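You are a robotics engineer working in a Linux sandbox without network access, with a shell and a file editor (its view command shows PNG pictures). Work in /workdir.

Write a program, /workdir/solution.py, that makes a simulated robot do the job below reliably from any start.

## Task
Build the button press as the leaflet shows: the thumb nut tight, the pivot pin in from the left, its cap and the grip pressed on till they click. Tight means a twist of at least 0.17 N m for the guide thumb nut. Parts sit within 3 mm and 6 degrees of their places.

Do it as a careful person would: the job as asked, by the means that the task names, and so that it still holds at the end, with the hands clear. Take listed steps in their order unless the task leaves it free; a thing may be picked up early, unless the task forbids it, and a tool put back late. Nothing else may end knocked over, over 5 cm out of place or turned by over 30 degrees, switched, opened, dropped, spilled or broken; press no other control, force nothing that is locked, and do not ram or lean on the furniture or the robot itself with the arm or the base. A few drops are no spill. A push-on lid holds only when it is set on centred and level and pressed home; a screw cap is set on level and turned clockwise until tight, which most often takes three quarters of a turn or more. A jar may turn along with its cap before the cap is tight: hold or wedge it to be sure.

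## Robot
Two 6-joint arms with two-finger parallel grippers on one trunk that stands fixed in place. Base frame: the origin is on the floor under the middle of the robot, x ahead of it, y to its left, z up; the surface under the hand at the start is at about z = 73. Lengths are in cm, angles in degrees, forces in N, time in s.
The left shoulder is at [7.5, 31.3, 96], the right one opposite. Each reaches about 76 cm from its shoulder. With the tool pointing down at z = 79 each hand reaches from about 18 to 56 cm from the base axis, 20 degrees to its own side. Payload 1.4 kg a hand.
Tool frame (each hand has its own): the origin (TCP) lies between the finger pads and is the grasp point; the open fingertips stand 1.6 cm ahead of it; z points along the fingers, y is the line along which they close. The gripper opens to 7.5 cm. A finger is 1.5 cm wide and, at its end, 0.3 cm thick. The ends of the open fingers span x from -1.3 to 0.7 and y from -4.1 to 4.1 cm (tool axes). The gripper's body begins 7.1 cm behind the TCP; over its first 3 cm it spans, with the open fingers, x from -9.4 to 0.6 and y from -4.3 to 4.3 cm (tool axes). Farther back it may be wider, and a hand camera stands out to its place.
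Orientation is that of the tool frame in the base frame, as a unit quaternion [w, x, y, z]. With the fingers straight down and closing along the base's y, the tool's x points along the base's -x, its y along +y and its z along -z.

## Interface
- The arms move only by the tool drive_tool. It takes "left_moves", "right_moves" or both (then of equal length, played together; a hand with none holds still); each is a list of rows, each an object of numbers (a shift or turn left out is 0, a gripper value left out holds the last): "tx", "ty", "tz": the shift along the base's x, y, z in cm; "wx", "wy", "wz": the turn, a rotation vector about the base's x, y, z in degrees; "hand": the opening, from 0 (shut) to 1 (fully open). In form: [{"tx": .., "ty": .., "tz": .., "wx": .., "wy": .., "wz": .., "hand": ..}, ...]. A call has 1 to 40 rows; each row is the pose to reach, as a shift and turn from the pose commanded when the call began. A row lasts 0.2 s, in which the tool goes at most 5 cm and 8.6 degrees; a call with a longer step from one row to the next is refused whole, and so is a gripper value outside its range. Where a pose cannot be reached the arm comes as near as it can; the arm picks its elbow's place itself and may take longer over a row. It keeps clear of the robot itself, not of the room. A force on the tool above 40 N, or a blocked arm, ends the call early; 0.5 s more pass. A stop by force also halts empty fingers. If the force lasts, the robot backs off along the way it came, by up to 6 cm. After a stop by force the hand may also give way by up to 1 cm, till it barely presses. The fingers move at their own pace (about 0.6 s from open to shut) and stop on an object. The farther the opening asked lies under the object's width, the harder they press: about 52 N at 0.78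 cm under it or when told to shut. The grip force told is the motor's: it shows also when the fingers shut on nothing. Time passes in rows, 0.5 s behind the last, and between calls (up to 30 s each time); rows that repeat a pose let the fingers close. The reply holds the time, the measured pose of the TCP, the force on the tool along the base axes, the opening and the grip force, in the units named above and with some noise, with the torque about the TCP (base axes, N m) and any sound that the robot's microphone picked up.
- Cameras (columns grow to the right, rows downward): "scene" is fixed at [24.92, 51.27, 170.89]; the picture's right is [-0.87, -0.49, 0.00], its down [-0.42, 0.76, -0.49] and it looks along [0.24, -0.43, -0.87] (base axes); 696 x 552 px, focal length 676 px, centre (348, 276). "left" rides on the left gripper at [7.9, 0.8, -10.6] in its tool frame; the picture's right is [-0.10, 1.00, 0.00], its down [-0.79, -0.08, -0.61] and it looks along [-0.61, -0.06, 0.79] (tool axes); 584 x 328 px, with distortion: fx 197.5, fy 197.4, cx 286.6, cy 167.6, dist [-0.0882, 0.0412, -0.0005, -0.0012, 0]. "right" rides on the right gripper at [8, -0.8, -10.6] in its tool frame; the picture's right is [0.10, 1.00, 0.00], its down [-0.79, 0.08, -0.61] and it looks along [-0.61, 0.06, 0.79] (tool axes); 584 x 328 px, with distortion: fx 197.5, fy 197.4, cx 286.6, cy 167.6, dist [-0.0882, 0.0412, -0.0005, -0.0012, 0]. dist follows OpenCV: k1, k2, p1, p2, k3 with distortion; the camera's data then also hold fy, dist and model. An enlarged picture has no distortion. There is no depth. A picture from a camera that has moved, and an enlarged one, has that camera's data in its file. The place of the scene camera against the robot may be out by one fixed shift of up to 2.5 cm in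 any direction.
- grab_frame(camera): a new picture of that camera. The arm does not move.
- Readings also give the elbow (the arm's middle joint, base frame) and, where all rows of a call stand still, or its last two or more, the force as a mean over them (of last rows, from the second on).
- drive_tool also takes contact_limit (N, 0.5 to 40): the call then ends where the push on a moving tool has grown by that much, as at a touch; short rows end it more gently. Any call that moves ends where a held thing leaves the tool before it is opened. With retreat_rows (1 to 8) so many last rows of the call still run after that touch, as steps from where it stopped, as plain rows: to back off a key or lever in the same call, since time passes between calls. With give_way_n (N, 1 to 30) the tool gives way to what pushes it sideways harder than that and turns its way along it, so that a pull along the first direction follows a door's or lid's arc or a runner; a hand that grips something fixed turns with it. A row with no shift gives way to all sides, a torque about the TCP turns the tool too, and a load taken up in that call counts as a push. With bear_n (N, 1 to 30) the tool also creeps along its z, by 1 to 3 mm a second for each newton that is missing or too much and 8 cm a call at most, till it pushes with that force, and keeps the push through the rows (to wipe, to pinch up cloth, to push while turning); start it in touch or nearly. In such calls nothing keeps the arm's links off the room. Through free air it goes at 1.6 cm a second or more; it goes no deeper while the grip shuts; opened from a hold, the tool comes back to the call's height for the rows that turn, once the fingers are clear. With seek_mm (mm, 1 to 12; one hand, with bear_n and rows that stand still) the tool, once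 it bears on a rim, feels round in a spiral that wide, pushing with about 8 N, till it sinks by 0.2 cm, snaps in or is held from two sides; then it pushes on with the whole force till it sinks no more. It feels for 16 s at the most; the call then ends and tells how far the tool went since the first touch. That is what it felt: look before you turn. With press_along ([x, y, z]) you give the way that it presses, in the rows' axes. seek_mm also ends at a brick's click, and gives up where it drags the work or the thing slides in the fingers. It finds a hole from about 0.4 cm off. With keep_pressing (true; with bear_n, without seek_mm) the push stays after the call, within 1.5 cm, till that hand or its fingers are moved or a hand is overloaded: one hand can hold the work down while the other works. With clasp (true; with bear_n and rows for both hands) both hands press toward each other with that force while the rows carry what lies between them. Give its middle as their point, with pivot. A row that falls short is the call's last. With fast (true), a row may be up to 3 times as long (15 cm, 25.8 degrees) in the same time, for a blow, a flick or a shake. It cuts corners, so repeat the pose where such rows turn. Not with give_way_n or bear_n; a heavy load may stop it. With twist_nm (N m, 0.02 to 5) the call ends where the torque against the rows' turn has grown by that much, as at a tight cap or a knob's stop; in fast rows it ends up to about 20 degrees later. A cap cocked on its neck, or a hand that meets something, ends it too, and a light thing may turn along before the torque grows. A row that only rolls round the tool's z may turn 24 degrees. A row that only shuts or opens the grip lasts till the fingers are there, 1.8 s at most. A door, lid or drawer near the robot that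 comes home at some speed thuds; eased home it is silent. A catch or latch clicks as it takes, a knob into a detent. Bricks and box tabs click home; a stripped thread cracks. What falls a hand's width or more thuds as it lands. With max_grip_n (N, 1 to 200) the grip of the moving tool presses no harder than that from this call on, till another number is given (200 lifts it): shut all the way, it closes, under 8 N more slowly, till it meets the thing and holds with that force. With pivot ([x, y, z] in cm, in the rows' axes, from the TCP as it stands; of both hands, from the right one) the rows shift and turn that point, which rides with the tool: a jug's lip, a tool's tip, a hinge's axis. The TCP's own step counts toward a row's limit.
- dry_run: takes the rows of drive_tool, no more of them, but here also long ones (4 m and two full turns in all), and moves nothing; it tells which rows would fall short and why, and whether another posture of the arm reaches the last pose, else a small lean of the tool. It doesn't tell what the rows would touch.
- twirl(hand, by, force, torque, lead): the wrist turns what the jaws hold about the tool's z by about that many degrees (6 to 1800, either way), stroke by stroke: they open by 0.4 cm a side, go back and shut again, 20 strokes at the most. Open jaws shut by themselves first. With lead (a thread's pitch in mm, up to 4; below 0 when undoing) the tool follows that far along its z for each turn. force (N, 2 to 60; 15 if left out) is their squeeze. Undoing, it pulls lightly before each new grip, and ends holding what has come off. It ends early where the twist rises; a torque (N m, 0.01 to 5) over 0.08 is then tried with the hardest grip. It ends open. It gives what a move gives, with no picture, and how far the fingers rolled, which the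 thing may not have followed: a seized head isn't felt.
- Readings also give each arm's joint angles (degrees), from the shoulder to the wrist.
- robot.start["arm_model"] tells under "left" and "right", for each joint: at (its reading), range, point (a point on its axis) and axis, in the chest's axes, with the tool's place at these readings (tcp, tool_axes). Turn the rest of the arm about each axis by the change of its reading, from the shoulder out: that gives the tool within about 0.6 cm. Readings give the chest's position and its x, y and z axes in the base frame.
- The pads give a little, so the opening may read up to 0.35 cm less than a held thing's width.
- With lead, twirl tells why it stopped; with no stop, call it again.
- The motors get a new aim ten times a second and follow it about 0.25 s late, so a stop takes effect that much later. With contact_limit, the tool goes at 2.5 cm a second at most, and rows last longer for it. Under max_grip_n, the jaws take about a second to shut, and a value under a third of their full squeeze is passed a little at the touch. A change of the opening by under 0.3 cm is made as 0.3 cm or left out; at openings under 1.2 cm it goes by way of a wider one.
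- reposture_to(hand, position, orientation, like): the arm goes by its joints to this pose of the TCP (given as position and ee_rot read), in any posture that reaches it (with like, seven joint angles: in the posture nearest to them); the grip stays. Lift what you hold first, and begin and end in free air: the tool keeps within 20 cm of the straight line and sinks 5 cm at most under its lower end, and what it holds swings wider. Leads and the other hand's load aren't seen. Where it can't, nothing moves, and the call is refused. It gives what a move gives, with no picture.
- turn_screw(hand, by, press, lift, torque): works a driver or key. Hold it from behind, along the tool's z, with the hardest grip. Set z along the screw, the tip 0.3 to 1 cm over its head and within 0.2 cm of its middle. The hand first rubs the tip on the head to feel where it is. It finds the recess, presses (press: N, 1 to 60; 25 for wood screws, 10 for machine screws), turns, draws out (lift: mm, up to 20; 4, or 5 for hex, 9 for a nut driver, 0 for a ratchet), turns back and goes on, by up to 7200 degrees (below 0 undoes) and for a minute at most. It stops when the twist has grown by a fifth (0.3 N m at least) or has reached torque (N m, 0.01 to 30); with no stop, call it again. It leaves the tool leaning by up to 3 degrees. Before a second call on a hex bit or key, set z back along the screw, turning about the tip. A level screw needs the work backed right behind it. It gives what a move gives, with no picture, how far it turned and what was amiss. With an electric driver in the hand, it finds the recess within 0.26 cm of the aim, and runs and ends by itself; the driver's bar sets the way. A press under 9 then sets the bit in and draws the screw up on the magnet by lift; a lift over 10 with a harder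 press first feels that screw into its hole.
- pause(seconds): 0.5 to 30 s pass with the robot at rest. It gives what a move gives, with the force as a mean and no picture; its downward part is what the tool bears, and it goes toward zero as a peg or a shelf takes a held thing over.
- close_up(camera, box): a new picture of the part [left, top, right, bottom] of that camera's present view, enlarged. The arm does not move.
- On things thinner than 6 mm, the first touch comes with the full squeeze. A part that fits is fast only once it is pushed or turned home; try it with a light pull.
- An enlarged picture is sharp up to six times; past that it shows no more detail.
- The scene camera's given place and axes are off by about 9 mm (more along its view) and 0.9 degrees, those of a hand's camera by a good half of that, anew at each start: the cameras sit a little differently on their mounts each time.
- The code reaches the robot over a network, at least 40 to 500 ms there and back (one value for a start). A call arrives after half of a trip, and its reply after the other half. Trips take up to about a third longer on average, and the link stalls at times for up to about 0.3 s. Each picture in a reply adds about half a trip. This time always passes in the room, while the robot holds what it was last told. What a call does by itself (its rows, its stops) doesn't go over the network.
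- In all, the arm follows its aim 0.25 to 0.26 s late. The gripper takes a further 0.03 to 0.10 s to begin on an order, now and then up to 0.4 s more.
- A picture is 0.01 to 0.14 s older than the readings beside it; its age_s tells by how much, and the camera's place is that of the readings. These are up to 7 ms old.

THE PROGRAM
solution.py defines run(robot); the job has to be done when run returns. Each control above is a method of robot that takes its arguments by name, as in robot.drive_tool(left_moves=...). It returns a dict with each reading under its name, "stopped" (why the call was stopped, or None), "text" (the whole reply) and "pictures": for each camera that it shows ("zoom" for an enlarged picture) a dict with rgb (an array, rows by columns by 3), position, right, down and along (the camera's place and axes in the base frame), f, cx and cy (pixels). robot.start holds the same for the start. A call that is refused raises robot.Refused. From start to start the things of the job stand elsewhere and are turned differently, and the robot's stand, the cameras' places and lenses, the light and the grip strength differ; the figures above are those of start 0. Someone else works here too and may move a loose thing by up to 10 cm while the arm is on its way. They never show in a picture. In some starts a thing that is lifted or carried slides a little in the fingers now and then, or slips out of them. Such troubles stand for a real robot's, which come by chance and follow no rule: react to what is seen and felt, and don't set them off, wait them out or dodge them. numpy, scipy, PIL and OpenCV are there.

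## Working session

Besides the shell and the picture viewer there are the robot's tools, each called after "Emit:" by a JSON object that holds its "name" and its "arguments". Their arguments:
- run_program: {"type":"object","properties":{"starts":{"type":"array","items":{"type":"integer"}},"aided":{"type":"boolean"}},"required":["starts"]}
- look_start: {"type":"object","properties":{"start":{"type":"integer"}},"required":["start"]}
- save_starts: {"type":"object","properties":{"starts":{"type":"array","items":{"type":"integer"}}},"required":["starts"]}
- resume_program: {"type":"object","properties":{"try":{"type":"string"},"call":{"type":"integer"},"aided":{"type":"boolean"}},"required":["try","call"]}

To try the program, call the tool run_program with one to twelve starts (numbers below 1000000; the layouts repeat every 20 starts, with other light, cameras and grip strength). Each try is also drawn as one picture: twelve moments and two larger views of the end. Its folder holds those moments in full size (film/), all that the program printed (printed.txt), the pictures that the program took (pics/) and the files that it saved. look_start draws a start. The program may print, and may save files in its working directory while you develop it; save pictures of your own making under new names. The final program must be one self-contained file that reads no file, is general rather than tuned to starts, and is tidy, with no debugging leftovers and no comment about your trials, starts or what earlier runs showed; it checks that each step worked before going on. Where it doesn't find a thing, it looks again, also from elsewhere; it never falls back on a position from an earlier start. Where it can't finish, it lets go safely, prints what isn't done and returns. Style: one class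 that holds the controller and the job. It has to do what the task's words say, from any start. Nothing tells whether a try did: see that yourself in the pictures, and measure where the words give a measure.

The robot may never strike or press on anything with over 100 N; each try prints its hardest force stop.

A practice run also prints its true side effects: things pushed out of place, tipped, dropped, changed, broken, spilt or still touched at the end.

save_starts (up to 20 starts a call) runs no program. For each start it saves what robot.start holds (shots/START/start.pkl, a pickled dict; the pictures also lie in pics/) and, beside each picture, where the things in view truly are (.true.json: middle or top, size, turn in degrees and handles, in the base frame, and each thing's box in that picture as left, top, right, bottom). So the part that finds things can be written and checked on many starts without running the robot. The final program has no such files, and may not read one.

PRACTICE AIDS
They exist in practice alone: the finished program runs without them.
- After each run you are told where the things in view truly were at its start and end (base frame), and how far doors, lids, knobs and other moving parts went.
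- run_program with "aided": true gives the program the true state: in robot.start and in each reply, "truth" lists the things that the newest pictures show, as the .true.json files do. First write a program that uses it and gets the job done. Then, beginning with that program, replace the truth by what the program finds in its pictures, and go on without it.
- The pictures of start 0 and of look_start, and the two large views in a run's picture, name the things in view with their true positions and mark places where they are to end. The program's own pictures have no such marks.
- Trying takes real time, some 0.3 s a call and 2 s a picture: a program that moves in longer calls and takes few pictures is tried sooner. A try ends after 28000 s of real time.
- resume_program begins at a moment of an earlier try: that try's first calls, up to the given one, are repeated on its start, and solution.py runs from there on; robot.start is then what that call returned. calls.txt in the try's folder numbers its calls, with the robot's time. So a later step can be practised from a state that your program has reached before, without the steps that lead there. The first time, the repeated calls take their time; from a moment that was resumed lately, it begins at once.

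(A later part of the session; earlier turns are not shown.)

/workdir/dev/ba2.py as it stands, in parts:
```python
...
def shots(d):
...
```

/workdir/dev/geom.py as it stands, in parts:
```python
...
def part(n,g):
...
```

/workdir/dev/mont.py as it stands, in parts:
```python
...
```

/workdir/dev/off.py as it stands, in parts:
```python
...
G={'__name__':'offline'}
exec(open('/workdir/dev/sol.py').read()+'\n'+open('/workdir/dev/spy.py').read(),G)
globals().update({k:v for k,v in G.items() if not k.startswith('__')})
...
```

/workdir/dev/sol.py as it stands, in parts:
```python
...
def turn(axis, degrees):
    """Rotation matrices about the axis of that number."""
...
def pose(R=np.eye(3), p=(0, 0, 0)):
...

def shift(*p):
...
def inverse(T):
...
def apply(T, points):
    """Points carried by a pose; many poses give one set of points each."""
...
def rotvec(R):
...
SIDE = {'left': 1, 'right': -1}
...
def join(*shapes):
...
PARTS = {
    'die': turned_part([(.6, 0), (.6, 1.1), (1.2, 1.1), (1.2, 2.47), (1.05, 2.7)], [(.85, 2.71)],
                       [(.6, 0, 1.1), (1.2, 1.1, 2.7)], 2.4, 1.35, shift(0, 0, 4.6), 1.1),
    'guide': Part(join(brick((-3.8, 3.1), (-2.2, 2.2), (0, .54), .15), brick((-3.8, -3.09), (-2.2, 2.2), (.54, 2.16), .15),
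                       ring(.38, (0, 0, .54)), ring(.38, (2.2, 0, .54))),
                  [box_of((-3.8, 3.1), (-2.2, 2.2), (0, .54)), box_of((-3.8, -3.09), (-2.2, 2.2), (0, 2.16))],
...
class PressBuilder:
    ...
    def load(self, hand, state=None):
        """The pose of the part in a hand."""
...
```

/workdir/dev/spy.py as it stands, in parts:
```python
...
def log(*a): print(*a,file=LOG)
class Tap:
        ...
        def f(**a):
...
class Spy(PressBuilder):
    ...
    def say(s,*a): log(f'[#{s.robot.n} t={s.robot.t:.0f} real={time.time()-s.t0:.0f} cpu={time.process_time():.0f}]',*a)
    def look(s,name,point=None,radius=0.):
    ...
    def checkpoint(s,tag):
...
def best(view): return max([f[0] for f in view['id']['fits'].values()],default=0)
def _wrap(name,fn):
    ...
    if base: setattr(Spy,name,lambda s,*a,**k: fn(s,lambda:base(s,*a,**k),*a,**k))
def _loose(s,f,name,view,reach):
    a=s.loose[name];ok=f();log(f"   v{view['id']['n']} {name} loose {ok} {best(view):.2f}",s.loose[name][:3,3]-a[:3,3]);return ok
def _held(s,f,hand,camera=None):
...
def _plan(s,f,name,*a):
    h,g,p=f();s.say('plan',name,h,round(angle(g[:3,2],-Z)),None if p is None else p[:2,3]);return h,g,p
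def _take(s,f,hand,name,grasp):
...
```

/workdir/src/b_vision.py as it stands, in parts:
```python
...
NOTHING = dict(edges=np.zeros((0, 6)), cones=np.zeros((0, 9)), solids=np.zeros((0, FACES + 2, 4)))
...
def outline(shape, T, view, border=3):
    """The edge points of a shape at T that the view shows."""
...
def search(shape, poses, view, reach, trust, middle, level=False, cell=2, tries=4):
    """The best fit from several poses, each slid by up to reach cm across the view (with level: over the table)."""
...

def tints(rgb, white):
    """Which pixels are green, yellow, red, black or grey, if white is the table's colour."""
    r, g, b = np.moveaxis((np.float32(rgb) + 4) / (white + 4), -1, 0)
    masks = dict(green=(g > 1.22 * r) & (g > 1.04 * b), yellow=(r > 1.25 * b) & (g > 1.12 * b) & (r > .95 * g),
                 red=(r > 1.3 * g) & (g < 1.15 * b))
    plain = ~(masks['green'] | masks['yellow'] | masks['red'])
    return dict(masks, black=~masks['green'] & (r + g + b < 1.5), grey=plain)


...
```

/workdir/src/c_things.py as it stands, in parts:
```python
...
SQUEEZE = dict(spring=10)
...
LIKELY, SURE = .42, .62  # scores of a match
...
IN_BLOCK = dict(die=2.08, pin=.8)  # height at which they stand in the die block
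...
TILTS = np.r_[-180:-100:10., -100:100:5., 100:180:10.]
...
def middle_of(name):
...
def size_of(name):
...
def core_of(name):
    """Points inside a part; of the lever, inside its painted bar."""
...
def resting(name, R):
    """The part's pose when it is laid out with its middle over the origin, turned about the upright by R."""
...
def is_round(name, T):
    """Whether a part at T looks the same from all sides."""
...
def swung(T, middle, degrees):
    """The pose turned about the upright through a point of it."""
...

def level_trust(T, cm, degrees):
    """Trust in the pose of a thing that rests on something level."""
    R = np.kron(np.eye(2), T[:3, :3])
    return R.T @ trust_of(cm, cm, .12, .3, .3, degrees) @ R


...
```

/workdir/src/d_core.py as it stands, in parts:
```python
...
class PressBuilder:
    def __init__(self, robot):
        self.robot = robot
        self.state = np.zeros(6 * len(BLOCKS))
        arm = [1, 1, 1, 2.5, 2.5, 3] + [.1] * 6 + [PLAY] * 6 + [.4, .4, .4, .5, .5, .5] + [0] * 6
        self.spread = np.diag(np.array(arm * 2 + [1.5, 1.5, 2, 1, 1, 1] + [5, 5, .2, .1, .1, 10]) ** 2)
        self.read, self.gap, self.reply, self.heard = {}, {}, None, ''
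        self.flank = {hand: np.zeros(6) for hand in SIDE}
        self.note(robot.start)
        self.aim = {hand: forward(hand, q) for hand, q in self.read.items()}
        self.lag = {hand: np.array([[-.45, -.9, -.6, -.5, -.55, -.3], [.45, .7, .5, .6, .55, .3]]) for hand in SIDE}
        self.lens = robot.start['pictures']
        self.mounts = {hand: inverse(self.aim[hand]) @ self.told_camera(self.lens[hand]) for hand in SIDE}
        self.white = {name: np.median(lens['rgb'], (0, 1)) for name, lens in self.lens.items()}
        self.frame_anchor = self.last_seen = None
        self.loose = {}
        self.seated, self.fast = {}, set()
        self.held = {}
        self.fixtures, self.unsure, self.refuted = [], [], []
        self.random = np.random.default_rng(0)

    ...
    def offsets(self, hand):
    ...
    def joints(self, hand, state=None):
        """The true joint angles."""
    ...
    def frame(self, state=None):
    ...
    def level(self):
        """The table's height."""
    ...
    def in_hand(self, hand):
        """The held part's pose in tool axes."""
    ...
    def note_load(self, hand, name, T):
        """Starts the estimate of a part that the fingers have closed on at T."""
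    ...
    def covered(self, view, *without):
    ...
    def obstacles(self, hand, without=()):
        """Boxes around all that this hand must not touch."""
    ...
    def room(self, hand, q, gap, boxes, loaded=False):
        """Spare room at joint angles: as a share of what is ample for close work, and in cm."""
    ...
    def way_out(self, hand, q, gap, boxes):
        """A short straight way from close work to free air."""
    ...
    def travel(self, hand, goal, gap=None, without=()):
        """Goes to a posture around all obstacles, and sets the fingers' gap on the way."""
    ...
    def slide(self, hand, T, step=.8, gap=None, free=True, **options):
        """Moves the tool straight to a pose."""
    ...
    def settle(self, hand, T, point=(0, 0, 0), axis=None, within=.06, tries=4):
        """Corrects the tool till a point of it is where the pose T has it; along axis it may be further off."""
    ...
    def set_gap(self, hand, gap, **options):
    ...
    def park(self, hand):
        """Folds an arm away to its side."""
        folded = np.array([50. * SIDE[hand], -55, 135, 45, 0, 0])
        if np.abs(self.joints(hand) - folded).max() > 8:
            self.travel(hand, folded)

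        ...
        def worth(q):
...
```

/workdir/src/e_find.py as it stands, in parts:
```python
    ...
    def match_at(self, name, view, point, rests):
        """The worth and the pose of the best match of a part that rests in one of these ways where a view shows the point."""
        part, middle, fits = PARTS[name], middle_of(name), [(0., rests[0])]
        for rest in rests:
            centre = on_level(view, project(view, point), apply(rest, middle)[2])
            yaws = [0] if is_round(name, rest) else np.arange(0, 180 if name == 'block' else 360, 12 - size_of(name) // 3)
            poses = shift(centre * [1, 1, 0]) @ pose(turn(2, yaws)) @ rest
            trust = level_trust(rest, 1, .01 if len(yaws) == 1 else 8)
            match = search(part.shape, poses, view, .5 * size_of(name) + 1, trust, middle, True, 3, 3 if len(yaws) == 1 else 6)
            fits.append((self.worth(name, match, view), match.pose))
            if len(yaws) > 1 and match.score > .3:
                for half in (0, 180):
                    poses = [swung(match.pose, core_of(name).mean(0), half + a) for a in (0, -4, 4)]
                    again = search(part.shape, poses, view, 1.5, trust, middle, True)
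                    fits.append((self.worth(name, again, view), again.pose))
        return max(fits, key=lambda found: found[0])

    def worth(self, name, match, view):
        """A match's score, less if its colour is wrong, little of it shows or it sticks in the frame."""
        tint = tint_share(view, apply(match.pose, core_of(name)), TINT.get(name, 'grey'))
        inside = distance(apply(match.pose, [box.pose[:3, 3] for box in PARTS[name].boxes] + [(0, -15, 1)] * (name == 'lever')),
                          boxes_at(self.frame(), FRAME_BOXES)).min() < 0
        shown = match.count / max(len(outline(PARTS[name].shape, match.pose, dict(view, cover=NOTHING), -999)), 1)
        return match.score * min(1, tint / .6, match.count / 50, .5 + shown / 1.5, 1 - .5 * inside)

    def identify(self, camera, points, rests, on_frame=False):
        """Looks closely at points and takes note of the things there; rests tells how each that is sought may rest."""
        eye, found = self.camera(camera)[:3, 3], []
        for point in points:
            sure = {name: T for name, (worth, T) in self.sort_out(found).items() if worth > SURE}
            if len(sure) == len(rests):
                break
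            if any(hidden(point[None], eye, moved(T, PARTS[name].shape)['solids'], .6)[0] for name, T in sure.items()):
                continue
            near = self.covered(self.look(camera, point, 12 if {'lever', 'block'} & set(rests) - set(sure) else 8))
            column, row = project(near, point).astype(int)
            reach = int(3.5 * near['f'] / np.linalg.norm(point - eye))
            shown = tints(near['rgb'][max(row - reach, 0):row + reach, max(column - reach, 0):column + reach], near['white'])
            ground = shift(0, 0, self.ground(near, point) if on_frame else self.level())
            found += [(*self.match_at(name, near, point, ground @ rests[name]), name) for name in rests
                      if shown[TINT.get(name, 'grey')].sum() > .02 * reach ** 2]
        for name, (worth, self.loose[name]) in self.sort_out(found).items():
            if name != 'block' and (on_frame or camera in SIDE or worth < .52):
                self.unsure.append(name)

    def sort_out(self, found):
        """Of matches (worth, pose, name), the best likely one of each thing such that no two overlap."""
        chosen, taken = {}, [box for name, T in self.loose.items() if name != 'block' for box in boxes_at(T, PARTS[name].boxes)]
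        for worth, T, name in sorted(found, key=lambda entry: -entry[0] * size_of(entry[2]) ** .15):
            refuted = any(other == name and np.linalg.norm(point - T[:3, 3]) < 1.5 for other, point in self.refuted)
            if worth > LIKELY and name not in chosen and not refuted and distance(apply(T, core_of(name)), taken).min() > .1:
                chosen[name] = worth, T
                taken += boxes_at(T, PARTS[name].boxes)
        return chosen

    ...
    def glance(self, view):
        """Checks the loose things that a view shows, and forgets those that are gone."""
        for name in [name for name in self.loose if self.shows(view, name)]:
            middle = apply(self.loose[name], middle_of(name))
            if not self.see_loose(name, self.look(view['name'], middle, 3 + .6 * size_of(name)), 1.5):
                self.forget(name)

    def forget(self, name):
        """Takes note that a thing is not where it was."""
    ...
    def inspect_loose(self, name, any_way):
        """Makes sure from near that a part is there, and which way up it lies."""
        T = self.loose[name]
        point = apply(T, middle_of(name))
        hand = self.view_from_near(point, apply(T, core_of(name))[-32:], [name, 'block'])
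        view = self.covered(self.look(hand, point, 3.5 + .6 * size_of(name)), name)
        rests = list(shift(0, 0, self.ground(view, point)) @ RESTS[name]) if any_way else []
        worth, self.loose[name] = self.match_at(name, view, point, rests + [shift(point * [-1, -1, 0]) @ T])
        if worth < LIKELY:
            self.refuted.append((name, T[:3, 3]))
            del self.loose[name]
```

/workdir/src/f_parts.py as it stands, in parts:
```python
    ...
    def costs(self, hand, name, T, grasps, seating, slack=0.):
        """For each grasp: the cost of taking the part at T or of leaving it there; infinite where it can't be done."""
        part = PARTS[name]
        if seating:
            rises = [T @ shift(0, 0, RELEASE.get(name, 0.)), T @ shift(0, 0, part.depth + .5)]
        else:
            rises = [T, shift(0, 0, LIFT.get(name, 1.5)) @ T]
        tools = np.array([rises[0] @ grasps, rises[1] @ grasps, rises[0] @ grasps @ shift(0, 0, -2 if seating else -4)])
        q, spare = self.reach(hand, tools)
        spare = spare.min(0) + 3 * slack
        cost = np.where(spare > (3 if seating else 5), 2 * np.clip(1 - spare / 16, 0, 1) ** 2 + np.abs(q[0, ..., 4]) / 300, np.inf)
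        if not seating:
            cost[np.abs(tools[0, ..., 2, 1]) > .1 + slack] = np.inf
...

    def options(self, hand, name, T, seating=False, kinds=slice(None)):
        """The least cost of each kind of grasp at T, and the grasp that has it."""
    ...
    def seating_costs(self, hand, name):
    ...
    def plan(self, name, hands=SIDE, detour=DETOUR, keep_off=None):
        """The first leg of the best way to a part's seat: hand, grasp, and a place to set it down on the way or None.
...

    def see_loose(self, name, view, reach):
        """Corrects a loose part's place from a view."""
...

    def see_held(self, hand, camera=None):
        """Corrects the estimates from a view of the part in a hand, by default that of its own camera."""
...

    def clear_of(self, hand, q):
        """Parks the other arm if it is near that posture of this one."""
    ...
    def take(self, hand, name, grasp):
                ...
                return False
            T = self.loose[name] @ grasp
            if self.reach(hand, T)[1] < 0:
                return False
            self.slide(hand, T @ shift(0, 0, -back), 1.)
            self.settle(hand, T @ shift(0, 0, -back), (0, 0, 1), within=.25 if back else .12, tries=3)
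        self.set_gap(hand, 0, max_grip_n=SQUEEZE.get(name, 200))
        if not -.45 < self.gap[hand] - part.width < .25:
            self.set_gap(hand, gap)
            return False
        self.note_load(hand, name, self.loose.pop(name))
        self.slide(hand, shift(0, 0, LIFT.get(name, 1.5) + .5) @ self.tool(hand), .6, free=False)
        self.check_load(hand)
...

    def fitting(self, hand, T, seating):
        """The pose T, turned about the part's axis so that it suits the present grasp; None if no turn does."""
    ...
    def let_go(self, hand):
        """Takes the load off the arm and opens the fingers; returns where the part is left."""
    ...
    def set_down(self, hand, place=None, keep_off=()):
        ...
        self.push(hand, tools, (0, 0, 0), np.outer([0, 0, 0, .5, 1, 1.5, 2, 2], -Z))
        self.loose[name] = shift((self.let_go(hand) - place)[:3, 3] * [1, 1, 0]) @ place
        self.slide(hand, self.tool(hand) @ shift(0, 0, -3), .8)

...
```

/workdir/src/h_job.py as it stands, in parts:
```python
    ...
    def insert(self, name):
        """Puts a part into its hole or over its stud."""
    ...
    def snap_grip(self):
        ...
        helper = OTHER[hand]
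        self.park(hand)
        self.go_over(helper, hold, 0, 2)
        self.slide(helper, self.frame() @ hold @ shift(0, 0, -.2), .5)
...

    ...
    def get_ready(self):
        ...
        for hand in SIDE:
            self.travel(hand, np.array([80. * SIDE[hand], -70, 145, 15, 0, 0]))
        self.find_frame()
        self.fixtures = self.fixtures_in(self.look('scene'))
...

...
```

```bash
cd /workdir; grep -v "^   v" runs/038_start5/log.txt | cut -c1-200 | head -60;  grep -v "^   v" runs/038_start12/log.txt | cut -c1-200 | sed -n 1,50p
```

```text
[#4 t=13 real=11 cpu=3] find_frame [] None
[#147 t=166 real=198 cpu=70] inspect_loose ['cap'] None
[#147 t=166 real=198 cpu=70] survey 111 pics; sought ['die', 'guide', 'nut', 'bush', 'spring', 'ram', 'lever', 'pin', 'cap', 'grip', 'block'] errors {'guide': 29.6} frame [ 63.45  -9.75 -14.28] ([63.6
[#148 t=166 real=198 cpu=70] CHECKPOINT ready call 148
[#148 t=166 real=200 cpu=71] plan lever right 0 [ 52.87 -38.63]
[#156 t=178 real=207 cpu=71] take right lever True gap 1.59 [25. 45. 96. 41.  0. 60.]
[#162 t=188 real=216 cpu=72] set_down ['right'] None
[#175 t=198 real=230 cpu=75] forget ['cap'] None
[#202 t=223 real=260 cpu=85] inspect_loose ['cap'] None
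[#208 t=232 real=266 cpu=86] inspect_loose ['cap'] None
[#208 t=232 real=266 cpu=86] survey 40 pics; sought [] errors {'guide': 29.6} frame [ 63.45  -9.75 -14.28] ([63.6, -10.0], -15.0, 0)
[#208 t=232 real=266 cpu=86] haul from [ 63.45  -9.75 -14.28] ([63.6, -10.0], -15.0, 0) to [ 48.07 -10.31 -83.94] 22
[#208 t=232 real=266 cpu=86]   grasp right [ 0.   0.2 15.8] tilt 50.0 spin 180.0 22 to [ 48.07 -10.31 -83.94] effort 0.84
   drag True off [ 0.3 -0.5 -0.   0.9 -0.3  1.7] lead [ 1.3 -5.  -1.3  1.4  6.4 -4.5] F [-6.  0. 14.] [ 0.1  0.6 -0.5] gap 3.98
   drag True off [ 0.5 -1.3 -0.2  3.3  0.6  2.9] lead [ 1.6 -3.7 -0.8 -2.   2.5 -0. ] F [-7. -1. 11.] [-0.3 -0.1 -0.6] gap 3.98
   drag True off [ 0.3 -1.7  0.2  4.9  0.2  4.1] lead [ 2.4 -3.7 -1.  -3.2  3.2  0.5] F [-7.  2. 11.] [-0.3  0.  -0.7] gap 3.98
   drag True off [ 0.3 -2.1  0.3  5.3 -0.4  4.2] lead [ 1.1 -2.5 -3.3 -5.4 -3.  -1.8] F [-3. -0. 12.] [-0.1  0.2 -1.4] gap 3.98
   drag True off [ 0.4 -2.3  0.2  6.3 -0.6  5.1] lead [ 1.1 -2.2 -3.9 -7.2 -0.8  0. ] F [-3. -0. 12.] [-0.1  0.2 -1.4] gap 3.98
   drag True off [-0.2  0.1 -0.1 -0.4 -0.2 -0.1] lead [ 0.2  0.6  0.3 -0.3 -0.3 -0.3] F [-0. -0.  0.] [-0.  0. -0.] gap 3.98
[#221 t=254 real=284 cpu=87] hauled [ 47.88 -11.04 -85.95] ([48.4, -11.1], -86.0, 0)
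[#234 t=259 real=297 cpu=91] forget ['cap'] None
[#260 t=286 real=328 cpu=102] inspect_loose ['cap'] None
[#266 t=299 real=336 cpu=103] inspect_loose ['cap'] None
[#266 t=299 real=336 cpu=103] survey 40 pics; sought [] errors {'spring': 1.5, 'guide': 28.7} frame [ 48.16 -11.   -85.24] ([48.4, -11.1], -86.0, 0)
[#266 t=299 real=336 cpu=103] CHECKPOINT home call 266
[#271 t=303 real=342 cpu=105] forget ['die'] None
[#279 t=303 real=349 cpu=107] forget ['cap'] None
[#307 t=327 real=379 cpu=118] inspect_loose ['cap'] None
[#307 t=327 real=379 cpu=118] survey 39 pics; sought [] errors {'spring': 2.1, 'guide': 28.7, 'cap': 10.5} frame [ 48.17 -11.   -85.23] ([48.4, -11.1], -86.0, 0)
[#307 t=327 real=379 cpu=118] STEP die
[#307 t=327 real=379 cpu=118] plan die left 35 [48. 11.]
   settle in 3
[#318 t=342 real=387 cpu=118] take left die True gap 2.26 [-23.  59.  64.  26.  13.  19.]
[#324 t=351 real=395 cpu=118] set_down ['left'] None
[#324 t=351 real=395 cpu=119] plan die left 40 None
[#333 t=363 real=403 cpu=119] take left die True gap 2.25 [ -6.  55.  88.  36. -40.  90.]
[#334 t=367 real=407 cpu=121] TROUBLE die no free way for the left hand
[#340 t=377 real=415 cpu=121] set_down ['left'] None
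[#340 t=377 real=415 cpu=121] recover [Trouble('no free way for the left hand')] None
[#352 t=383 real=430 cpu=126] forget ['cap'] None
[#379 t=414 real=466 cpu=141] inspect_loose ['cap'] None
[#399 t=438 real=489 cpu=149] inspect_loose ['cap'] None
[#399 t=438 real=489 cpu=149] survey 54 pics; sought [] errors {'spring': 2.6, 'guide': 28.7} frame [ 48.17 -11.   -85.23] ([48.4, -11.1], -86.0, 0)
[#399 t=438 real=489 cpu=149] STEP die
[#399 t=438 real=489 cpu=149] plan die left 40 None
[#401 t=445 real=493 cpu=150] take left die False gap 4.35 [ -2.  51.  93.  34. -40.  93.]
[#414 t=453 real=508 cpu=155] forget ['die'] None
[#415 t=453 real=508 cpu=155] forget ['cap'] None
   ! #446 drive_tool None ["right hand out of reach, approached as far as the arm can: row 9 (row 9: the arm would meet the robot's body; short by 2.0 cm and 7.0 degrees)"]
[#447 t=498 real=568 cpu=186] inspect_loose ['cap'] None
[#502 t=544 real=633 cpu=216] inspect_loose ['die'] None
[#531 t=578 real=674 cpu=236] inspect_loose ['die'] None
[#563 t=613 real=714 cpu=253] inspect_loose ['die'] None
[#592 t=650 real=755 cpu=273] inspect_loose ['die'] None
[#628 t=690 real=800 cpu=295] inspect_loose ['die'] None
[#631 t=696 real=803 cpu=296] TROUBLE die the die is nowhere to be seen
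[#631 t=696 real=803 cpu=296] recover [Trouble('the die is nowhere to be seen')] None
[#751 t=799 real=943 cpu=358] inspect_loose ['die'] None
   ! #753 drive_tool None ['right hand out of reach, approached as far as the arm can: row 15 (row 15: joint 4 at its end (1 is at the shoulder); short by 0.7 cm and 4.0 degrees)']
   ! #781 drive_tool None ['right hand out of reach, approached as far as the arm can: row 1 (row 1: joint 4 at its end (1 is at the shoulder); short by 0.6 cm and 3.0 degrees)']
[#4 t=11 real=9 cpu=3] find_frame [] None
[#70 t=66 real=132 cpu=49] survey 37 pics; sought ['die', 'guide', 'nut', 'bush', 'spring', 'ram', 'lever', 'pin', 'cap', 'grip', 'block'] errors {'block': 1.8, 'pin': 1.9, 'die': 1.8, 'ram': 1.9, 'bu
[#71 t=66 real=133 cpu=49] CHECKPOINT ready call 71
[#71 t=66 real=134 cpu=50] plan bush left 0 [39. 35.]
[#79 t=127 real=141 cpu=50] take left bush True gap 2.62 [-34.  48.  86.  47.  -1.  94.]
[#85 t=140 real=152 cpu=51] set_down ['left'] None
[#98 t=145 real=167 cpu=54] survey 12 pics; sought [] errors {'block': 1.8, 'pin': 1.6, 'die': 2.2, 'lever': 1.7, 'ram': 1.9, 'guide': 1.7, 'spring': 2.3, 'bush': 1.7} frame [ 55.27 -10.46 -91.74] ([5
[#98 t=145 real=168 cpu=55] plan cap right 30 [36. 14.]
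   settle in 3
[#110 t=164 real=176 cpu=55] take right cap True gap 1.89 [  8.  27. 130.  -7.   0.   1.]
[#116 t=175 real=185 cpu=55] set_down ['right'] None
[#129 t=180 real=199 cpu=59] survey 12 pics; sought [] errors {'block': 1.8, 'pin': 1.6, 'die': 2.2, 'lever': 1.8, 'ram': 1.9, 'guide': 2.4, 'spring': 2.3, 'bush': 1.7} frame [ 55.27 -10.45 -91.72] ([
[#129 t=180 real=199 cpu=59] haul from [ 55.27 -10.45 -91.72] ([54.0, -9.7], -91.0, 0) to [ 47.77 -10.49 -85.14] 9
[#129 t=180 real=199 cpu=59]   grasp right [ 0.   0.2 15.8] tilt 50.0 spin 180.0 9 to [ 47.77 -10.49 -85.14] effort 0.46
   drag True off [-0.2 -0.   0.3  0.  -0.5  0.2] lead [ 1.3 -4.9 -0.5 -0.5 -3.1 -0.6] F [-10.  -2.  14.] [-0.1  0.1 -0.5] gap 3.99
   drag True off [-0.   0.5  0.2 -1.  -0.3 -0.7] lead [ 0.5 -4.1  0.2  2.4 -3.3 -1.6] F [-11.  -3.  12.] [-0.   0.2 -0.5] gap 3.95
   drag True off [ 0.2  0.8 -0.1 -1.5  0.2 -1. ] lead [-0.7 -3.7  0.3  3.  -4.8 -2.4] F [-11.  -3.  12.] [-0.   0.2 -0.5] gap 3.95
   drag True off [-0.1 -0.  -0.1 -0.1  0.1 -0. ] lead [ 0.1  0.4  0.1 -0.8 -0.2 -0. ] F [-0. -0.  0.] [-0.  0. -0.] gap 3.95
[#140 t=205 real=214 cpu=60] hauled [ 47.42 -10.   -84.03] ([46.1, -9.2], -83.0, 0)
[#153 t=209 real=227 cpu=64] survey 12 pics; sought [] errors {'block': 1.8, 'pin': 1.5, 'die': 2.2, 'lever': 1.7, 'ram': 1.8, 'guide': 2.3, 'spring': 2.3, 'bush': 1.7} frame [ 47.34  -9.89 -83.49] ([
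[#153 t=209 real=227 cpu=64] CHECKPOINT home call 153
[#165 t=209 real=239 cpu=68] survey 12 pics; sought [] errors {'block': 1.7, 'pin': 1.5, 'die': 2.1, 'lever': 1.7, 'ram': 1.8, 'guide': 2.9, 'spring': 2.8, 'bush': 1.7} frame [ 47.33  -9.89 -83.49] ([
[#165 t=209 real=239 cpu=68] STEP die
[#165 t=209 real=242 cpu=70] TROUBLE die there is no way to take the die
[#165 t=209 real=242 cpu=70] recover [Trouble('there is no way to take the die')] None
[#177 t=209 real=254 cpu=74] survey 12 pics; sought [] errors {'block': 1.7, 'pin': 1.5, 'die': 2.6, 'lever': 1.7, 'ram': 1.8, 'guide': 2.8, 'spring': 2.3, 'bush': 1.7} frame [ 47.33  -9.89 -83.49] ([
[#177 t=209 real=254 cpu=74] STEP die
[#177 t=209 real=256 cpu=76] TROUBLE die there is no way to take the die
[#177 t=209 real=256 cpu=76] recover [Trouble('there is no way to take the die')] None
[#182 t=209 real=262 cpu=78] forget ['die'] None
[#192 t=209 real=271 cpu=80] survey 15 pics; sought [] errors {'block': 1.7, 'pin': 1.5, 'lever': 1.7, 'ram': 1.8, 'guide': 3.4, 'spring': 2.3, 'bush': 1.7, 'die': 1.8} frame [ 47.33  -9.89 -83.48] ([
[#192 t=209 real=271 cpu=80] STEP die
[#192 t=209 real=271 cpu=80] plan die left 40 None
[#202 t=255 real=280 cpu=81] take left die True gap 2.27 [-37.  51.  91.  37.  40. -94.]
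   settle in 4
   settle in 4
   #221 rock [-0.06 -0.13  1.18] -> [-0.17 -0.    1.11  0.29 -0.15 -0.17] [-0.   0.5 -4.5]
   settle in 4
   settle in 4
   #239 rock [-0.02 -0.05  1.  ] -> [-0.07 -0.26  0.06 -0.68  0.35 -0.66] [-0.9  1.6 -3.3]
[#239 t=297 real=323 cpu=83] enter ['left'] None
[#239 t=297 real=323 cpu=83] lower ['left'] True
[#246 t=312 real=334 cpu=85] see_seated ['die'] 0.009396903166418724
[#246 t=312 real=334 cpu=85] DONE die (array([0.12, 0.02, 5.9 ]), 0, -152.0)
[#246 t=312 real=334 cpu=85] CHECKPOINT die call 246
[#258 t=317 real=347 cpu=89] survey 11 pics; sought [] errors {'block': 1.8, 'pin': 1.6, 'lever': 1.8, 'ram': 2.0, 'guide': 3.5, 'spring': 2.4, 'bush': 1.7, 'cap': 1.5} frame [ 47.38  -9.98 -83.63] ([
[#258 t=317 real=347 cpu=89] STEP guide
[#258 t=317 real=348 cpu=90] TROUBLE guide there is no way to take the guide
[#258 t=317 real=348 cpu=90] recover [Trouble('there is no way to take the guide')] None
[#269 t=317 real=360 cpu=94] survey 11 pics; sought [] errors {'block': 1.8, 'pin': 1.6, 'lever': 1.8, 'ram': 2.0, 'guide': 3.5, 'spring': 2.4, 'bush': 1.7, 'cap': 1.5} frame [ 47.37  -9.98 -83.64] ([
```

```bash
cd /workdir; cat dev/show.py; python - <<'EOF'
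import pickle
for st in (5,13):
    S=pickle.load(open(f'/workdir/runs/038_start{st}/shots.pkl','rb'))
    print(st,' '.join(f"{v['n']}{v['name'][0]}:{v['by'][:5]}" for v in S[:135] if v['by']!='identify'))
EOF
grep "^   v" runs/038_start5/log.txt | head -40 | cut -c1-120
```

```text
#!/usr/bin/env python3
"""show.py rundir cols scale ids... -> /tmp/a.png with fitted outlines (id 'r12' = raw)"""
import sys,pickle,cv2,numpy as np,glob
from mont import mont
d=sorted(glob.glob('/workdir/runs/'+sys.argv[1]+'*'))[-1];S=pickle.load(open(d+'/shots.pkl','rb'));ims=[];lab=[]
for a in sys.argv[4:]:
    n=int(a.lstrip('r'));s=S[n];im=cv2.imread(f"{d}/v/{s['n']:03d}.png");F=sorted(s['fits'].values(),key=lambda f:-f[0])[:3]
    if a[0]!='r':
        for (sc,uv,_),col in zip(F,[(0,255,255),(255,0,255),(255,255,0)]):
            for u in uv: cv2.circle(im,tuple(np.round(u*16).astype(int)),14,col,-1,cv2.LINE_AA,4)
    ims.append(cv2.resize(im,None,fx=584/im.shape[1],fy=584/im.shape[1],interpolation=cv2.INTER_AREA) if im.shape[1]!=584 else im);lab.append(f"{s['n']} {s['name']} {s['by']} "+' '.join(f'{f[0]:.2f}' for f in F))
cv2.imwrite('/tmp/a.png',mont(ims,int(sys.argv[2]),float(sys.argv[3]),lab))
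5 0s:overv 1s:spot_ 2s:get_r 3l:see_f 4l:calib 5l:calib 6l:calib 7l:calib 8l:calib 9r:see_f 10r:calib 11r:calib 12r:calib 13r:calib 14r:calib 15s:check 16s:surve 17s:overv 61r:overv 73r:overv 97l:overv 121r:overv 125r:inspe 126s:get_r 127r:take 128r:take 129r:see_h 130r:see_h 131s:check 132s:surve 133s:glanc 134s:glanc
13 0s:overv 1s:spot_ 2s:get_r 3l:see_f 4l:calib 5l:calib 6l:calib 7l:calib 8l:calib 9r:see_f 10r:calib 11r:calib 12r:calib 13r:calib 14r:calib 15s:check 16s:surve 17s:overv 57r:overv 81r:overv 94l:overv
   v1 scene frame ok 0.62 [ 1.62 -0.4   0.01  0.    0.01  0.05]
   v4 left frame ok 0.61 [-0.06 -0.94  0.01 -0.01  0.   -0.09]
   v5 left frame ok 0.61 [-0.11  0.07 -0.17 -0.12  0.04 -0.08]
   v6 left frame ok 0.64 [ 0.03 -0.08  0.12 -0.01  0.06  0.05]
   v7 left frame ok 0.59 [-0.17 -0.04 -0.02 -0.    0.01  0.09]
   v8 left frame ok 0.66 [ 0.02 -0.01  0.01 -0.03  0.04 -0.04]
   v10 right frame ok 0.66 [ 0.15  0.29  0.01 -0.01 -0.    0.27]
   v11 right frame ok 0.70 [-0.09 -0.38 -0.15  0.02  0.   -0.25]
   v12 right frame ok 0.70 [ 0.03  0.09 -0.    0.03  0.08  0.19]
   v13 right frame ok 0.67 [-0.03 -0.02  0.02  0.03  0.02 -0.  ]
   v14 right frame ok 0.66 [-0.02  0.01  0.01 -0.    0.03 -0.  ]
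   v15 scene frame ok 0.62 [-0.  0. -0.  0.  0.  0.]
   v127 lever loose True 0.71 [-0.    0.06  0.  ]
   v128 lever loose True 0.73 [-0.09 -0.01 -0.01]
   v129 right held True 0.88 [-0.15  0.02 -0.04] [ 0.16 -0.15 -0.08]
   v130 right held True 0.83 [-0.14  0.07  0.01] [ 0.13 -0.12 -0.04]
   v131 scene frame ok 0.62 [-0.  0.  0. -0. -0.  0.]
   v133 block loose True 0.78 [ 0.01  0.01 -0.02]
   v134 die loose True 0.67 [ 0.22  0.16 -0.5 ]
   v135 pin loose True 0.51 [ 0.21  0.18 -0.5 ]
   v136 ram loose True 0.67 [-0.02 -0.01  0.  ]
   v137 grip loose True 0.64 [ 0.12 -0.03 -0.48]
   v138 bush loose True 0.73 [-0.13 -0.15  0.51]
   v139 nut loose True 0.81 [ 0.   -0.    0.01]
   v140 spring loose True 0.65 [ 0.13  0.25 -0.53]
   v141 cap loose False 0.55 [0. 0. 0.]
   v142 lever loose True 0.75 [-0.17  0.17  0.5 ]
   v171 right frame ok 0.70 [-0.04 -0.12 -0.05  0.02 -0.01 -0.13]
   v172 scene frame ok 0.60 [ 0.02  0.26 -0.02  0.01  0.03  0.71]
   v174 block loose True 0.79 [-0.04 -0.1  -0.03]
   v175 die loose True 0.71 [ 0.16  0.05 -0.49]
   v176 pin loose True 0.53 [-0.27 -0.28  0.5 ]
   v177 ram loose True 0.68 [-0.17 -0.33  0.5 ]
   v178 grip loose True 0.64 [-0.15 -0.03  0.  ]
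   v179 bush loose True 0.73 [-0.06 -0.05  0.01]
   v180 nut loose True 0.81 [-0.15 -0.05  0.01]
   v181 spring loose True 0.68 [ 0.14  0.19 -0.52]
   v182 lever loose True 0.72 [-0.15 -0.06 -0.01]
   v183 cap loose False 0.52 [0. 0. 0.]
   v212 scene frame ok 0.59 [-0.    0.   -0.01 -0.    0.01  0.01]
```

```bash
cd /workdir/dev; python show.py 038_start5 4 .8 r17 r61 r73 r97 r121 125 141 143; cp /tmp/a.png /tmp/b.png; python show.py 038_start13 4 .8 r17 r57 r81 r94; python -c "
import cv2,numpy as np
a,b=cv2.imread('/tmp/b.png'),cv2.imread('/tmp/a.png');cv2.imwrite('/tmp/a.png',np.vstack([a,b]))"
```

```text
(no output)
```

View /tmp/a.png

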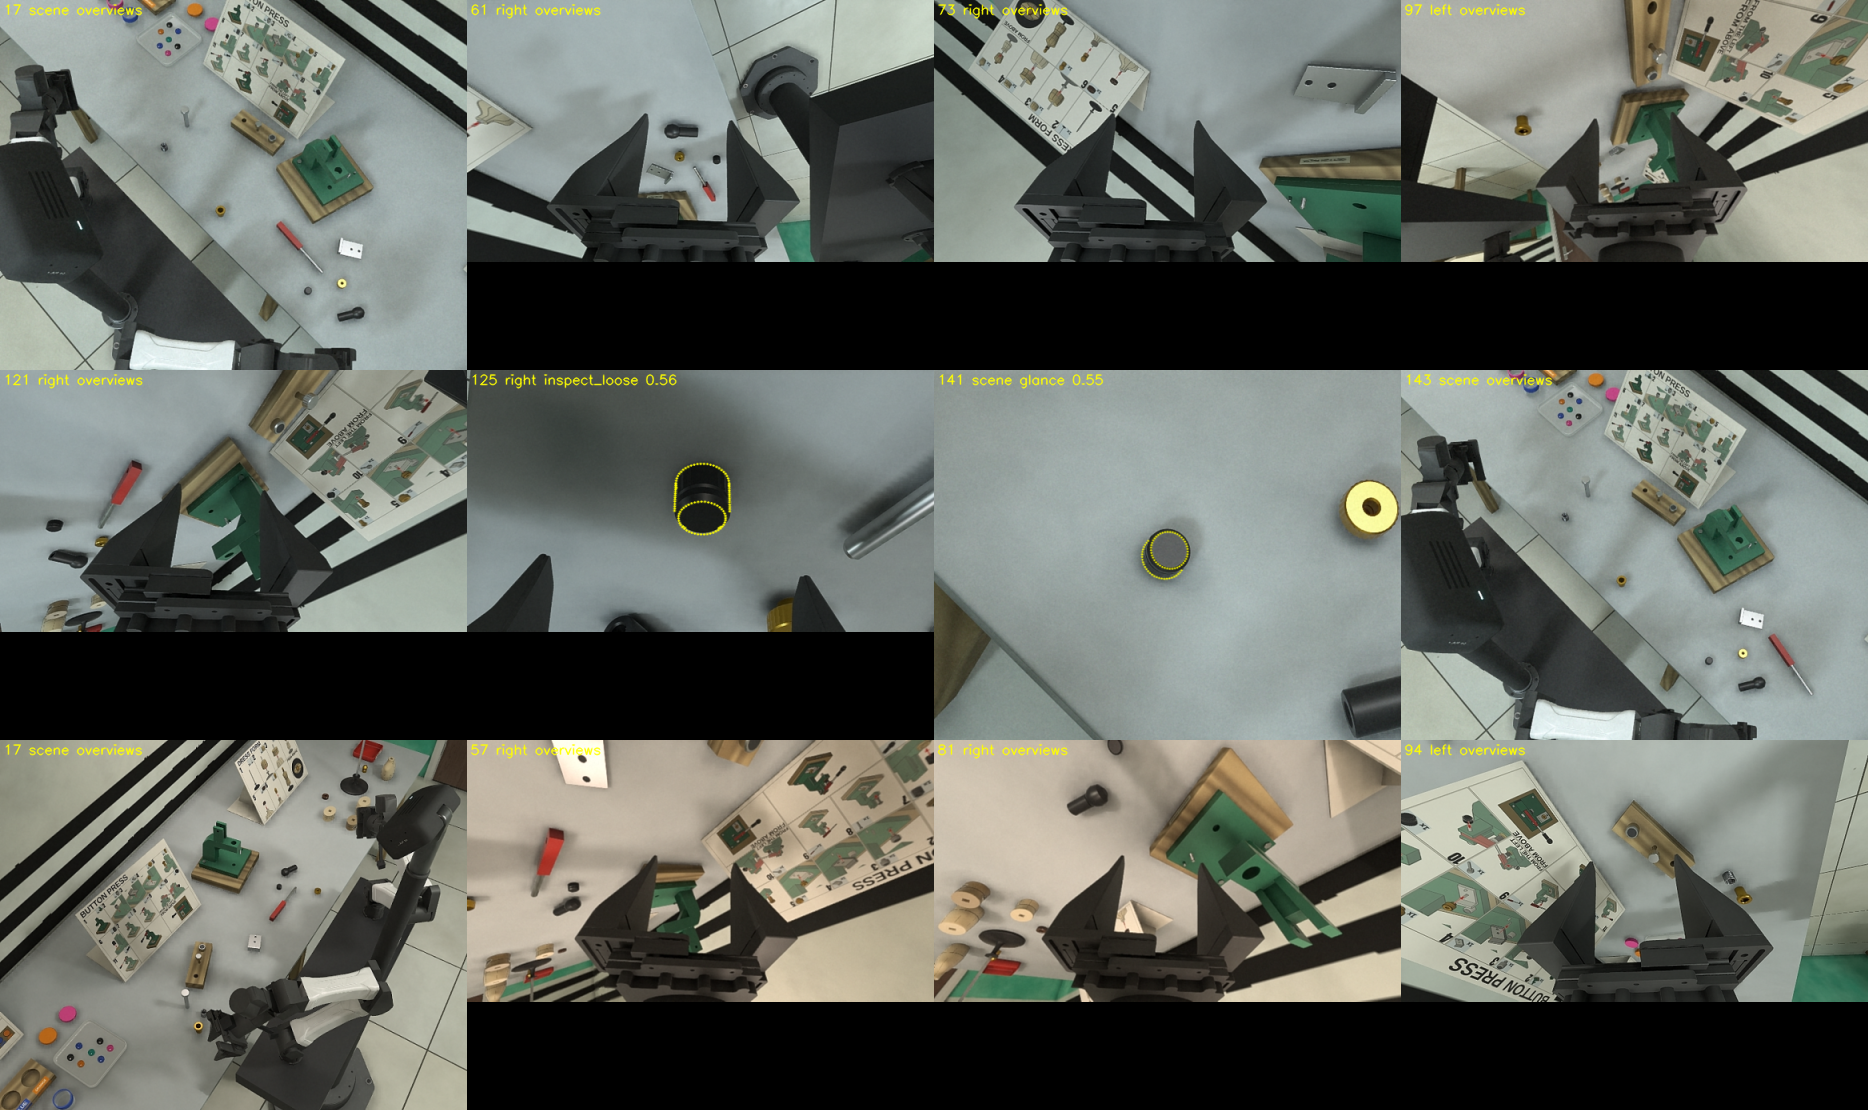

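```bash
cd /workdir/dev; python - <<'EOF'
import pickle
from off import *
S=pickle.load(open(f'/workdir/runs/038_start5/shots.pkl','rb'));k=len(PARTS['guide'].shape['edges'])
print([(v['n'],round(v['fits'][k][0],2),(v['camera']@v['fits'][k][2])[:2,3].round()) for v in S[18:61] if k in v['fits'] and v['fits'][k][0]>.45])
EOF
```

```text
[(29, 0.52, array([ 53., -30.])), (30, 0.71, array([ 24., -38.])), (33, 0.51, array([ 53., -30.])), (35, 0.51, array([ 53., -30.])), (36, 0.52, array([ 53., -30.])), (38, 0.57, array([ 75., -58.]))]
```

```bash
cd /workdir/dev; python show.py 038_start5 3 1 29 30 38
```

```text
(no output)
```

View /tmp/a.png

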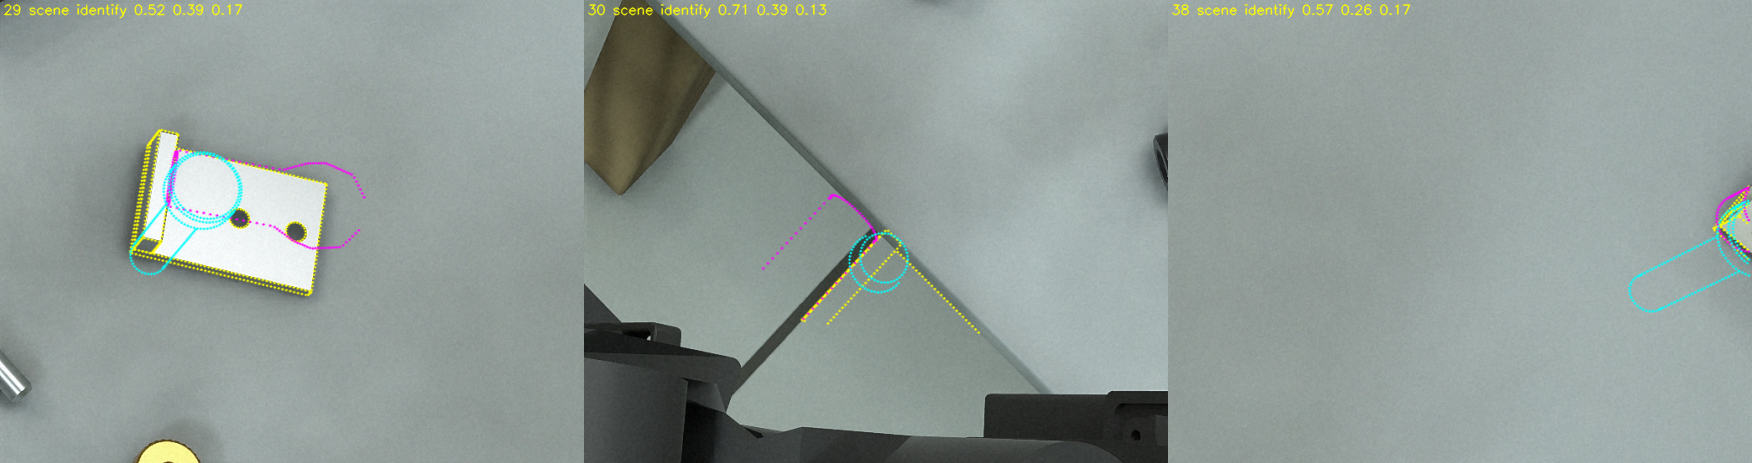

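```bash
cd /workdir; python - <<'EOF'
p='src/f_parts.py';s=open(p).read()
a=s.index("    def see_loose(");b=s.index("    def see_held(")
s=s[:a]+'''    def see_loose(self, name, T, view, reach, rises=(0,)):
        """A loose part's pose as a view shows it within reach of T, or None."""
        middle, upright, view = middle_of(name), is_round(name, T), self.covered(view, name)
        guesses = [shift(0, 0, rise) @ swung(T, middle, a) for a in ((0,) if upright or reach < 1 else (0, -8, 8)) for rise in rises]
        match = search(PARTS[name].shape, guesses, view, reach, level_trust(T, 1, .01 if upright else 8), middle, True, tries=3 + len(guesses))
        return match.pose if self.worth(name, match, view) > .33 else None

'''+s[b:]
a=s.index("        part = PARTS[name]\n        gap = part.width + 2");b=s.index("        self.set_gap(hand, 0, max_grip_n=SQUEEZE")
s=s[:a]+'''        part, place = PARTS[name], self.loose[name]
        gap = part.width + 2
        q = self.reach(hand, place @ grasp @ shift(0, 0, -4))[0]
        self.clear_of(hand, q)
        self.travel(hand, q, gap)
        for back, reach, rises in ((1.8, 2., (0, -.5, .5)), (0, .6, (0,))):
            view = self.look(hand, apply(place, middle_of(name)), 1.5 + back / 2 + size_of(name) / 2)
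            seen = self.see_loose(name, place, view, reach, rises)
            if seen is None and back:
                self.forget(name)
                return False
            place = place if seen is None else seen
            self.loose[name] = levelled(self.loose[name], place)
            T = place @ grasp
            if self.reach(hand, T)[1] < 0:
                return False
            self.slide(hand, T @ shift(0, 0, -back), 1.)
            self.settle(hand, T @ shift(0, 0, -back), (0, 0, 1), within=.25 if back else .12, tries=3)
'''+s[b:]
s=s.replace("""        self.note_load(hand, name, self.loose.pop(name))
""","""        del self.loose[name]
        self.note_load(hand, name, place)
""")
s=s.replace("""        self.loose[name] = shift((self.let_go(hand) - place)[:3, 3] * [1, 1, 0]) @ place
""","""        self.loose[name] = levelled(place, self.let_go(hand))
        self.faint.discard(name)
""")
open(p,'w').write(s)
p='src/c_things.py';s=open(p).read()
s=s.replace('''def level_trust(''','''def levelled(T, seen):
    """The pose T, slid over the table and turned about the upright to where it was seen."""
    R = turn(2, rotvec(seen[:3, :3] @ T[:3, :3].T)[2]) @ T[:3, :3]
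    return pose(R, [*seen[:2, 3], T[2, 3]])


def level_trust(''')
open(p,'w').write(s)
p='src/b_vision.py';s=open(p).read()
s=s.replace("(r + g + b < 1.5)","(r + g + b < 2.1)").replace("\n\n\n\ndef tints","\n\n\ndef tints")
open(p,'w').write(s)
p='src/e_find.py';s=open(p).read()
s=s.replace('''            middle = apply(self.loose[name], middle_of(name))
            if not self.see_loose(name, self.look(view['name'], middle, 3 + .6 * size_of(name)), 1.5):
                self.forget(name)
''','''            T = self.loose[name]
            seen = self.see_loose(name, T, self.look(view['name'], apply(T, middle_of(name)), 3 + .6 * size_of(name)), 1.5)
            if seen is not None:
                self.loose[name] = levelled(T, seen)
            elif name not in self.faint:
                self.forget(name)
''')
s=s.replace('''        shown = match.count / max(len(outline(PARTS[name].shape, match.pose, dict(view, cover=NOTHING), -999)), 1)
        return match.score * min(1, tint / .6, match.count / 50, .5 + shown / 1.5, 1 - .5 * inside)
''','''        return match.score * min(1, tint / .6, match.count / 40, 1 - .5 * inside)
''')
s=s.replace('''"""A match's score, less if its colour is wrong, little of it shows or it sticks in the frame."""''','''"""A match's score, less if its colour is wrong or it sticks in the frame."""''')
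s=s.replace('''        part, middle, fits = PARTS[name], middle_of(name), [(0., rests[0])]
''','''        part, middle, fits = PARTS[name], middle_of(name), []
''')
s=s.replace('''            fits.append((self.worth(name, match, view), match.pose))
            if len(yaws) > 1 and match.score > .3:
                for half in (0, 180):
                    poses = [swung(match.pose, core_of(name).mean(0), half + a) for a in (0, -4, 4)]
                    again = search(part.shape, poses, view, 1.5, trust, middle, True)
                    fits.append((self.worth(name, again, view), again.pose))
        return max(fits, key=lambda found: found[0])
''','''            matches = [match] + [search(part.shape, [swung(match.pose, core_of(name).mean(0), half + a) for a in (0, -4, 4)], view,
                                        1.5, trust, middle, True) for half in (0, 180) if len(yaws) > 1 and match.score > .3]
            for match in matches:
                whole = len(outline(part.shape, match.pose, dict(view, cover=NOTHING), -999)) * (.5 if name in IN_BLOCK else .8)
                fits.append((self.worth(name, match, view) * min(1, match.count / max(whole, 1)), levelled(rest, match.pose)))
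        return max(fits, key=lambda found: found[0])
''')
s=s.replace('''            if name != 'block' and (on_frame or camera in SIDE or worth < .52):
                self.unsure.append(name)
''','''            if name != 'block' and (on_frame or camera in SIDE or worth < .5):
                self.unsure.append(name)
                self.faint.add(name)
''')
s=s.replace("if worth > LIKELY and name not in chosen and not refuted and","if worth > LIKELY and name not in chosen and not refuted and T[0, 3] > 25 and")
s=s.replace("rests + [shift(point * [-1, -1, 0]) @ T])","rests + [shift(point * [-1, -1, 0]) @ T] * (not any_way or name in IN_BLOCK))")
open(p,'w').write(s)
p='src/d_core.py';s=open(p).read()
s=s.replace("self.seated, self.fast = {}, set()","self.seated, self.fast, self.faint = {}, set(), set()")
s=s.replace("""        folded = np.array([50. * SIDE[hand], -55, 135, 45, 0, 0])
""","""        folded = np.array([75. * SIDE[hand], -65, 142, 20, 0, 0])
""")
open(p,'w').write(s)
p='src/h_job.py';s=open(p).read()
s=s.replace("            self.travel(hand, np.array([80. * SIDE[hand], -70, 145, 15, 0, 0]))\n","            self.park(hand)\n")
open(p,'w').write(s)
p='dev/spy.py';s=open(p).read()
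s=s.replace('''def _loose(s,f,name,view,reach):
    a=s.loose[name];ok=f();log(f"   v{view['id']['n']} {name} loose {ok} {best(view):.2f}",s.loose[name][:3,3]-a[:3,3]);return ok''','''def _loose(s,f,name,a,view,*r):
    T=f();log(f"   v{view['id']['n']} {name} loose {best(view):.2f}",None if T is None else T[:3,3]-a[:3,3]);return T
def _dumping(tag):
    def g(s,f,*a,**k):
        try: return f()
        except Trouble as e:
            if __name__!='offline': s.args=[[tuple(b) for b in x] if isinstance(x,list) and x and isinstance(x[0],Box) else x for x in a];s.checkpoint(f'fail_{tag}_{s.robot.n}')
            raise
    return g
_wrap('travel',_dumping('travel'))''')
s=s.replace("    h,g,p=f();s.say('plan'","    h,g,p=_dumping('plan')(s,f,name,*a);s.say('plan'")
open(p,'w').write(s)
EOF
python build.py; cat > /tmp/r.py <<'EOF'
import sys;sys.path.insert(0,'/workdir/dev')
from off import *
s=load('038_start0','home');s.faint=set()
for k in s.loose: s.loose[k][2,3]=s.level()+resting(k,np.eye(3))[2,3]+IN_BLOCK.get(k,0)
for name in ('die','guide'):
  for h in SIDE:
    t=s.options(h,name,s.loose[name])[0];c=s.seating_costs(h,name);tl=np.repeat(TILTS,len(t)//len(TILTS))
    print(name,h,'take',*[f'{a:.0f}:{b:.1f}' for a,b in zip(tl,t) if b<9],'\n  seat',*[f'{a:.0f}:{b:.1f}' for a,b in zip(tl,c) if b<9])
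h,g,p=s.plan('die');s.read[h]=s.reach(h,shift(0,0,2.5)@s.loose['die']@g)[0]-s.offsets(h);s.note_load(h,'die',shift(0,0,2.5)@s.loose.pop('die'))
seat=s.fitting(h,s.frame()@PARTS['die'].seat,True);q=s.reach(h,seat@shift(0,0,2.1)@inverse(s.in_hand(h)))[0];B=s.obstacles(h)
for a in (s.joints(h),q):
    o=s.way_out(h,a,2.3,B);print(a,len(o),s.room(h,o,2.3,B,True))
EOF
python /tmp/r.py
```

```text
die left take -45:0.7 -40:0.1 -35:0.1 -30:0.1 -25:0.1 -20:0.1 -15:0.0 -10:0.0 -5:0.0 0:0.0 5:0.0 10:0.0 15:0.0 20:0.0 25:0.0 30:0.0 35:0.0 40:0.0 45:0.0 50:0.0 55:0.0 60:0.0 
  seat -45:1.1 -40:0.3 -35:0.8 -30:3.2 70:2.9
die right take 55:0.3 60:0.0 
  seat -45:1.1 -40:0.3 -35:0.4 -30:1.3 70:3.1
guide left take 
  seat
guide right take -40:0.4 -35:0.1 -35:0.5 -30:0.1 -30:0.2 -25:0.1 -25:0.1 -20:0.1 -20:0.1 -15:0.0 -15:0.0 -10:0.0 -10:0.0 -5:0.0 -5:0.0 0:0.0 0:0.0 5:0.0 5:0.0 10:0.0 10:0.0 15:0.1 15:0.0 20:0.1 20:0.1 25:0.1 25:0.1 30:0.1 30:0.1 35:0.3 35:0.1 40:0.6 40:0.1 45:0.3 50:1.1 
  seat -45:1.5 -40:0.4 -35:0.3 -30:0.2 -25:0.1 -20:0.2 -15:0.3 -10:0.5 -5:1.3 50:1.7 55:1.5 60:1.6 65:1.8
[#147 t=0 real=1 cpu=2] plan die left 40 None
[-28.46  56.59  76.86  53.3   39.24 -79.3 ] 2 (array([2.77, 2.8 ]), array([1.35, 2.35]))
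[ -63.24   49.72   84.91   37.16   39.06 -102.71] 5 (array([0.73, 1.34, 2.14, 2.25, 1.81]), array([0.82, 1.24, 1.65, 1.98, 2.31]))
```

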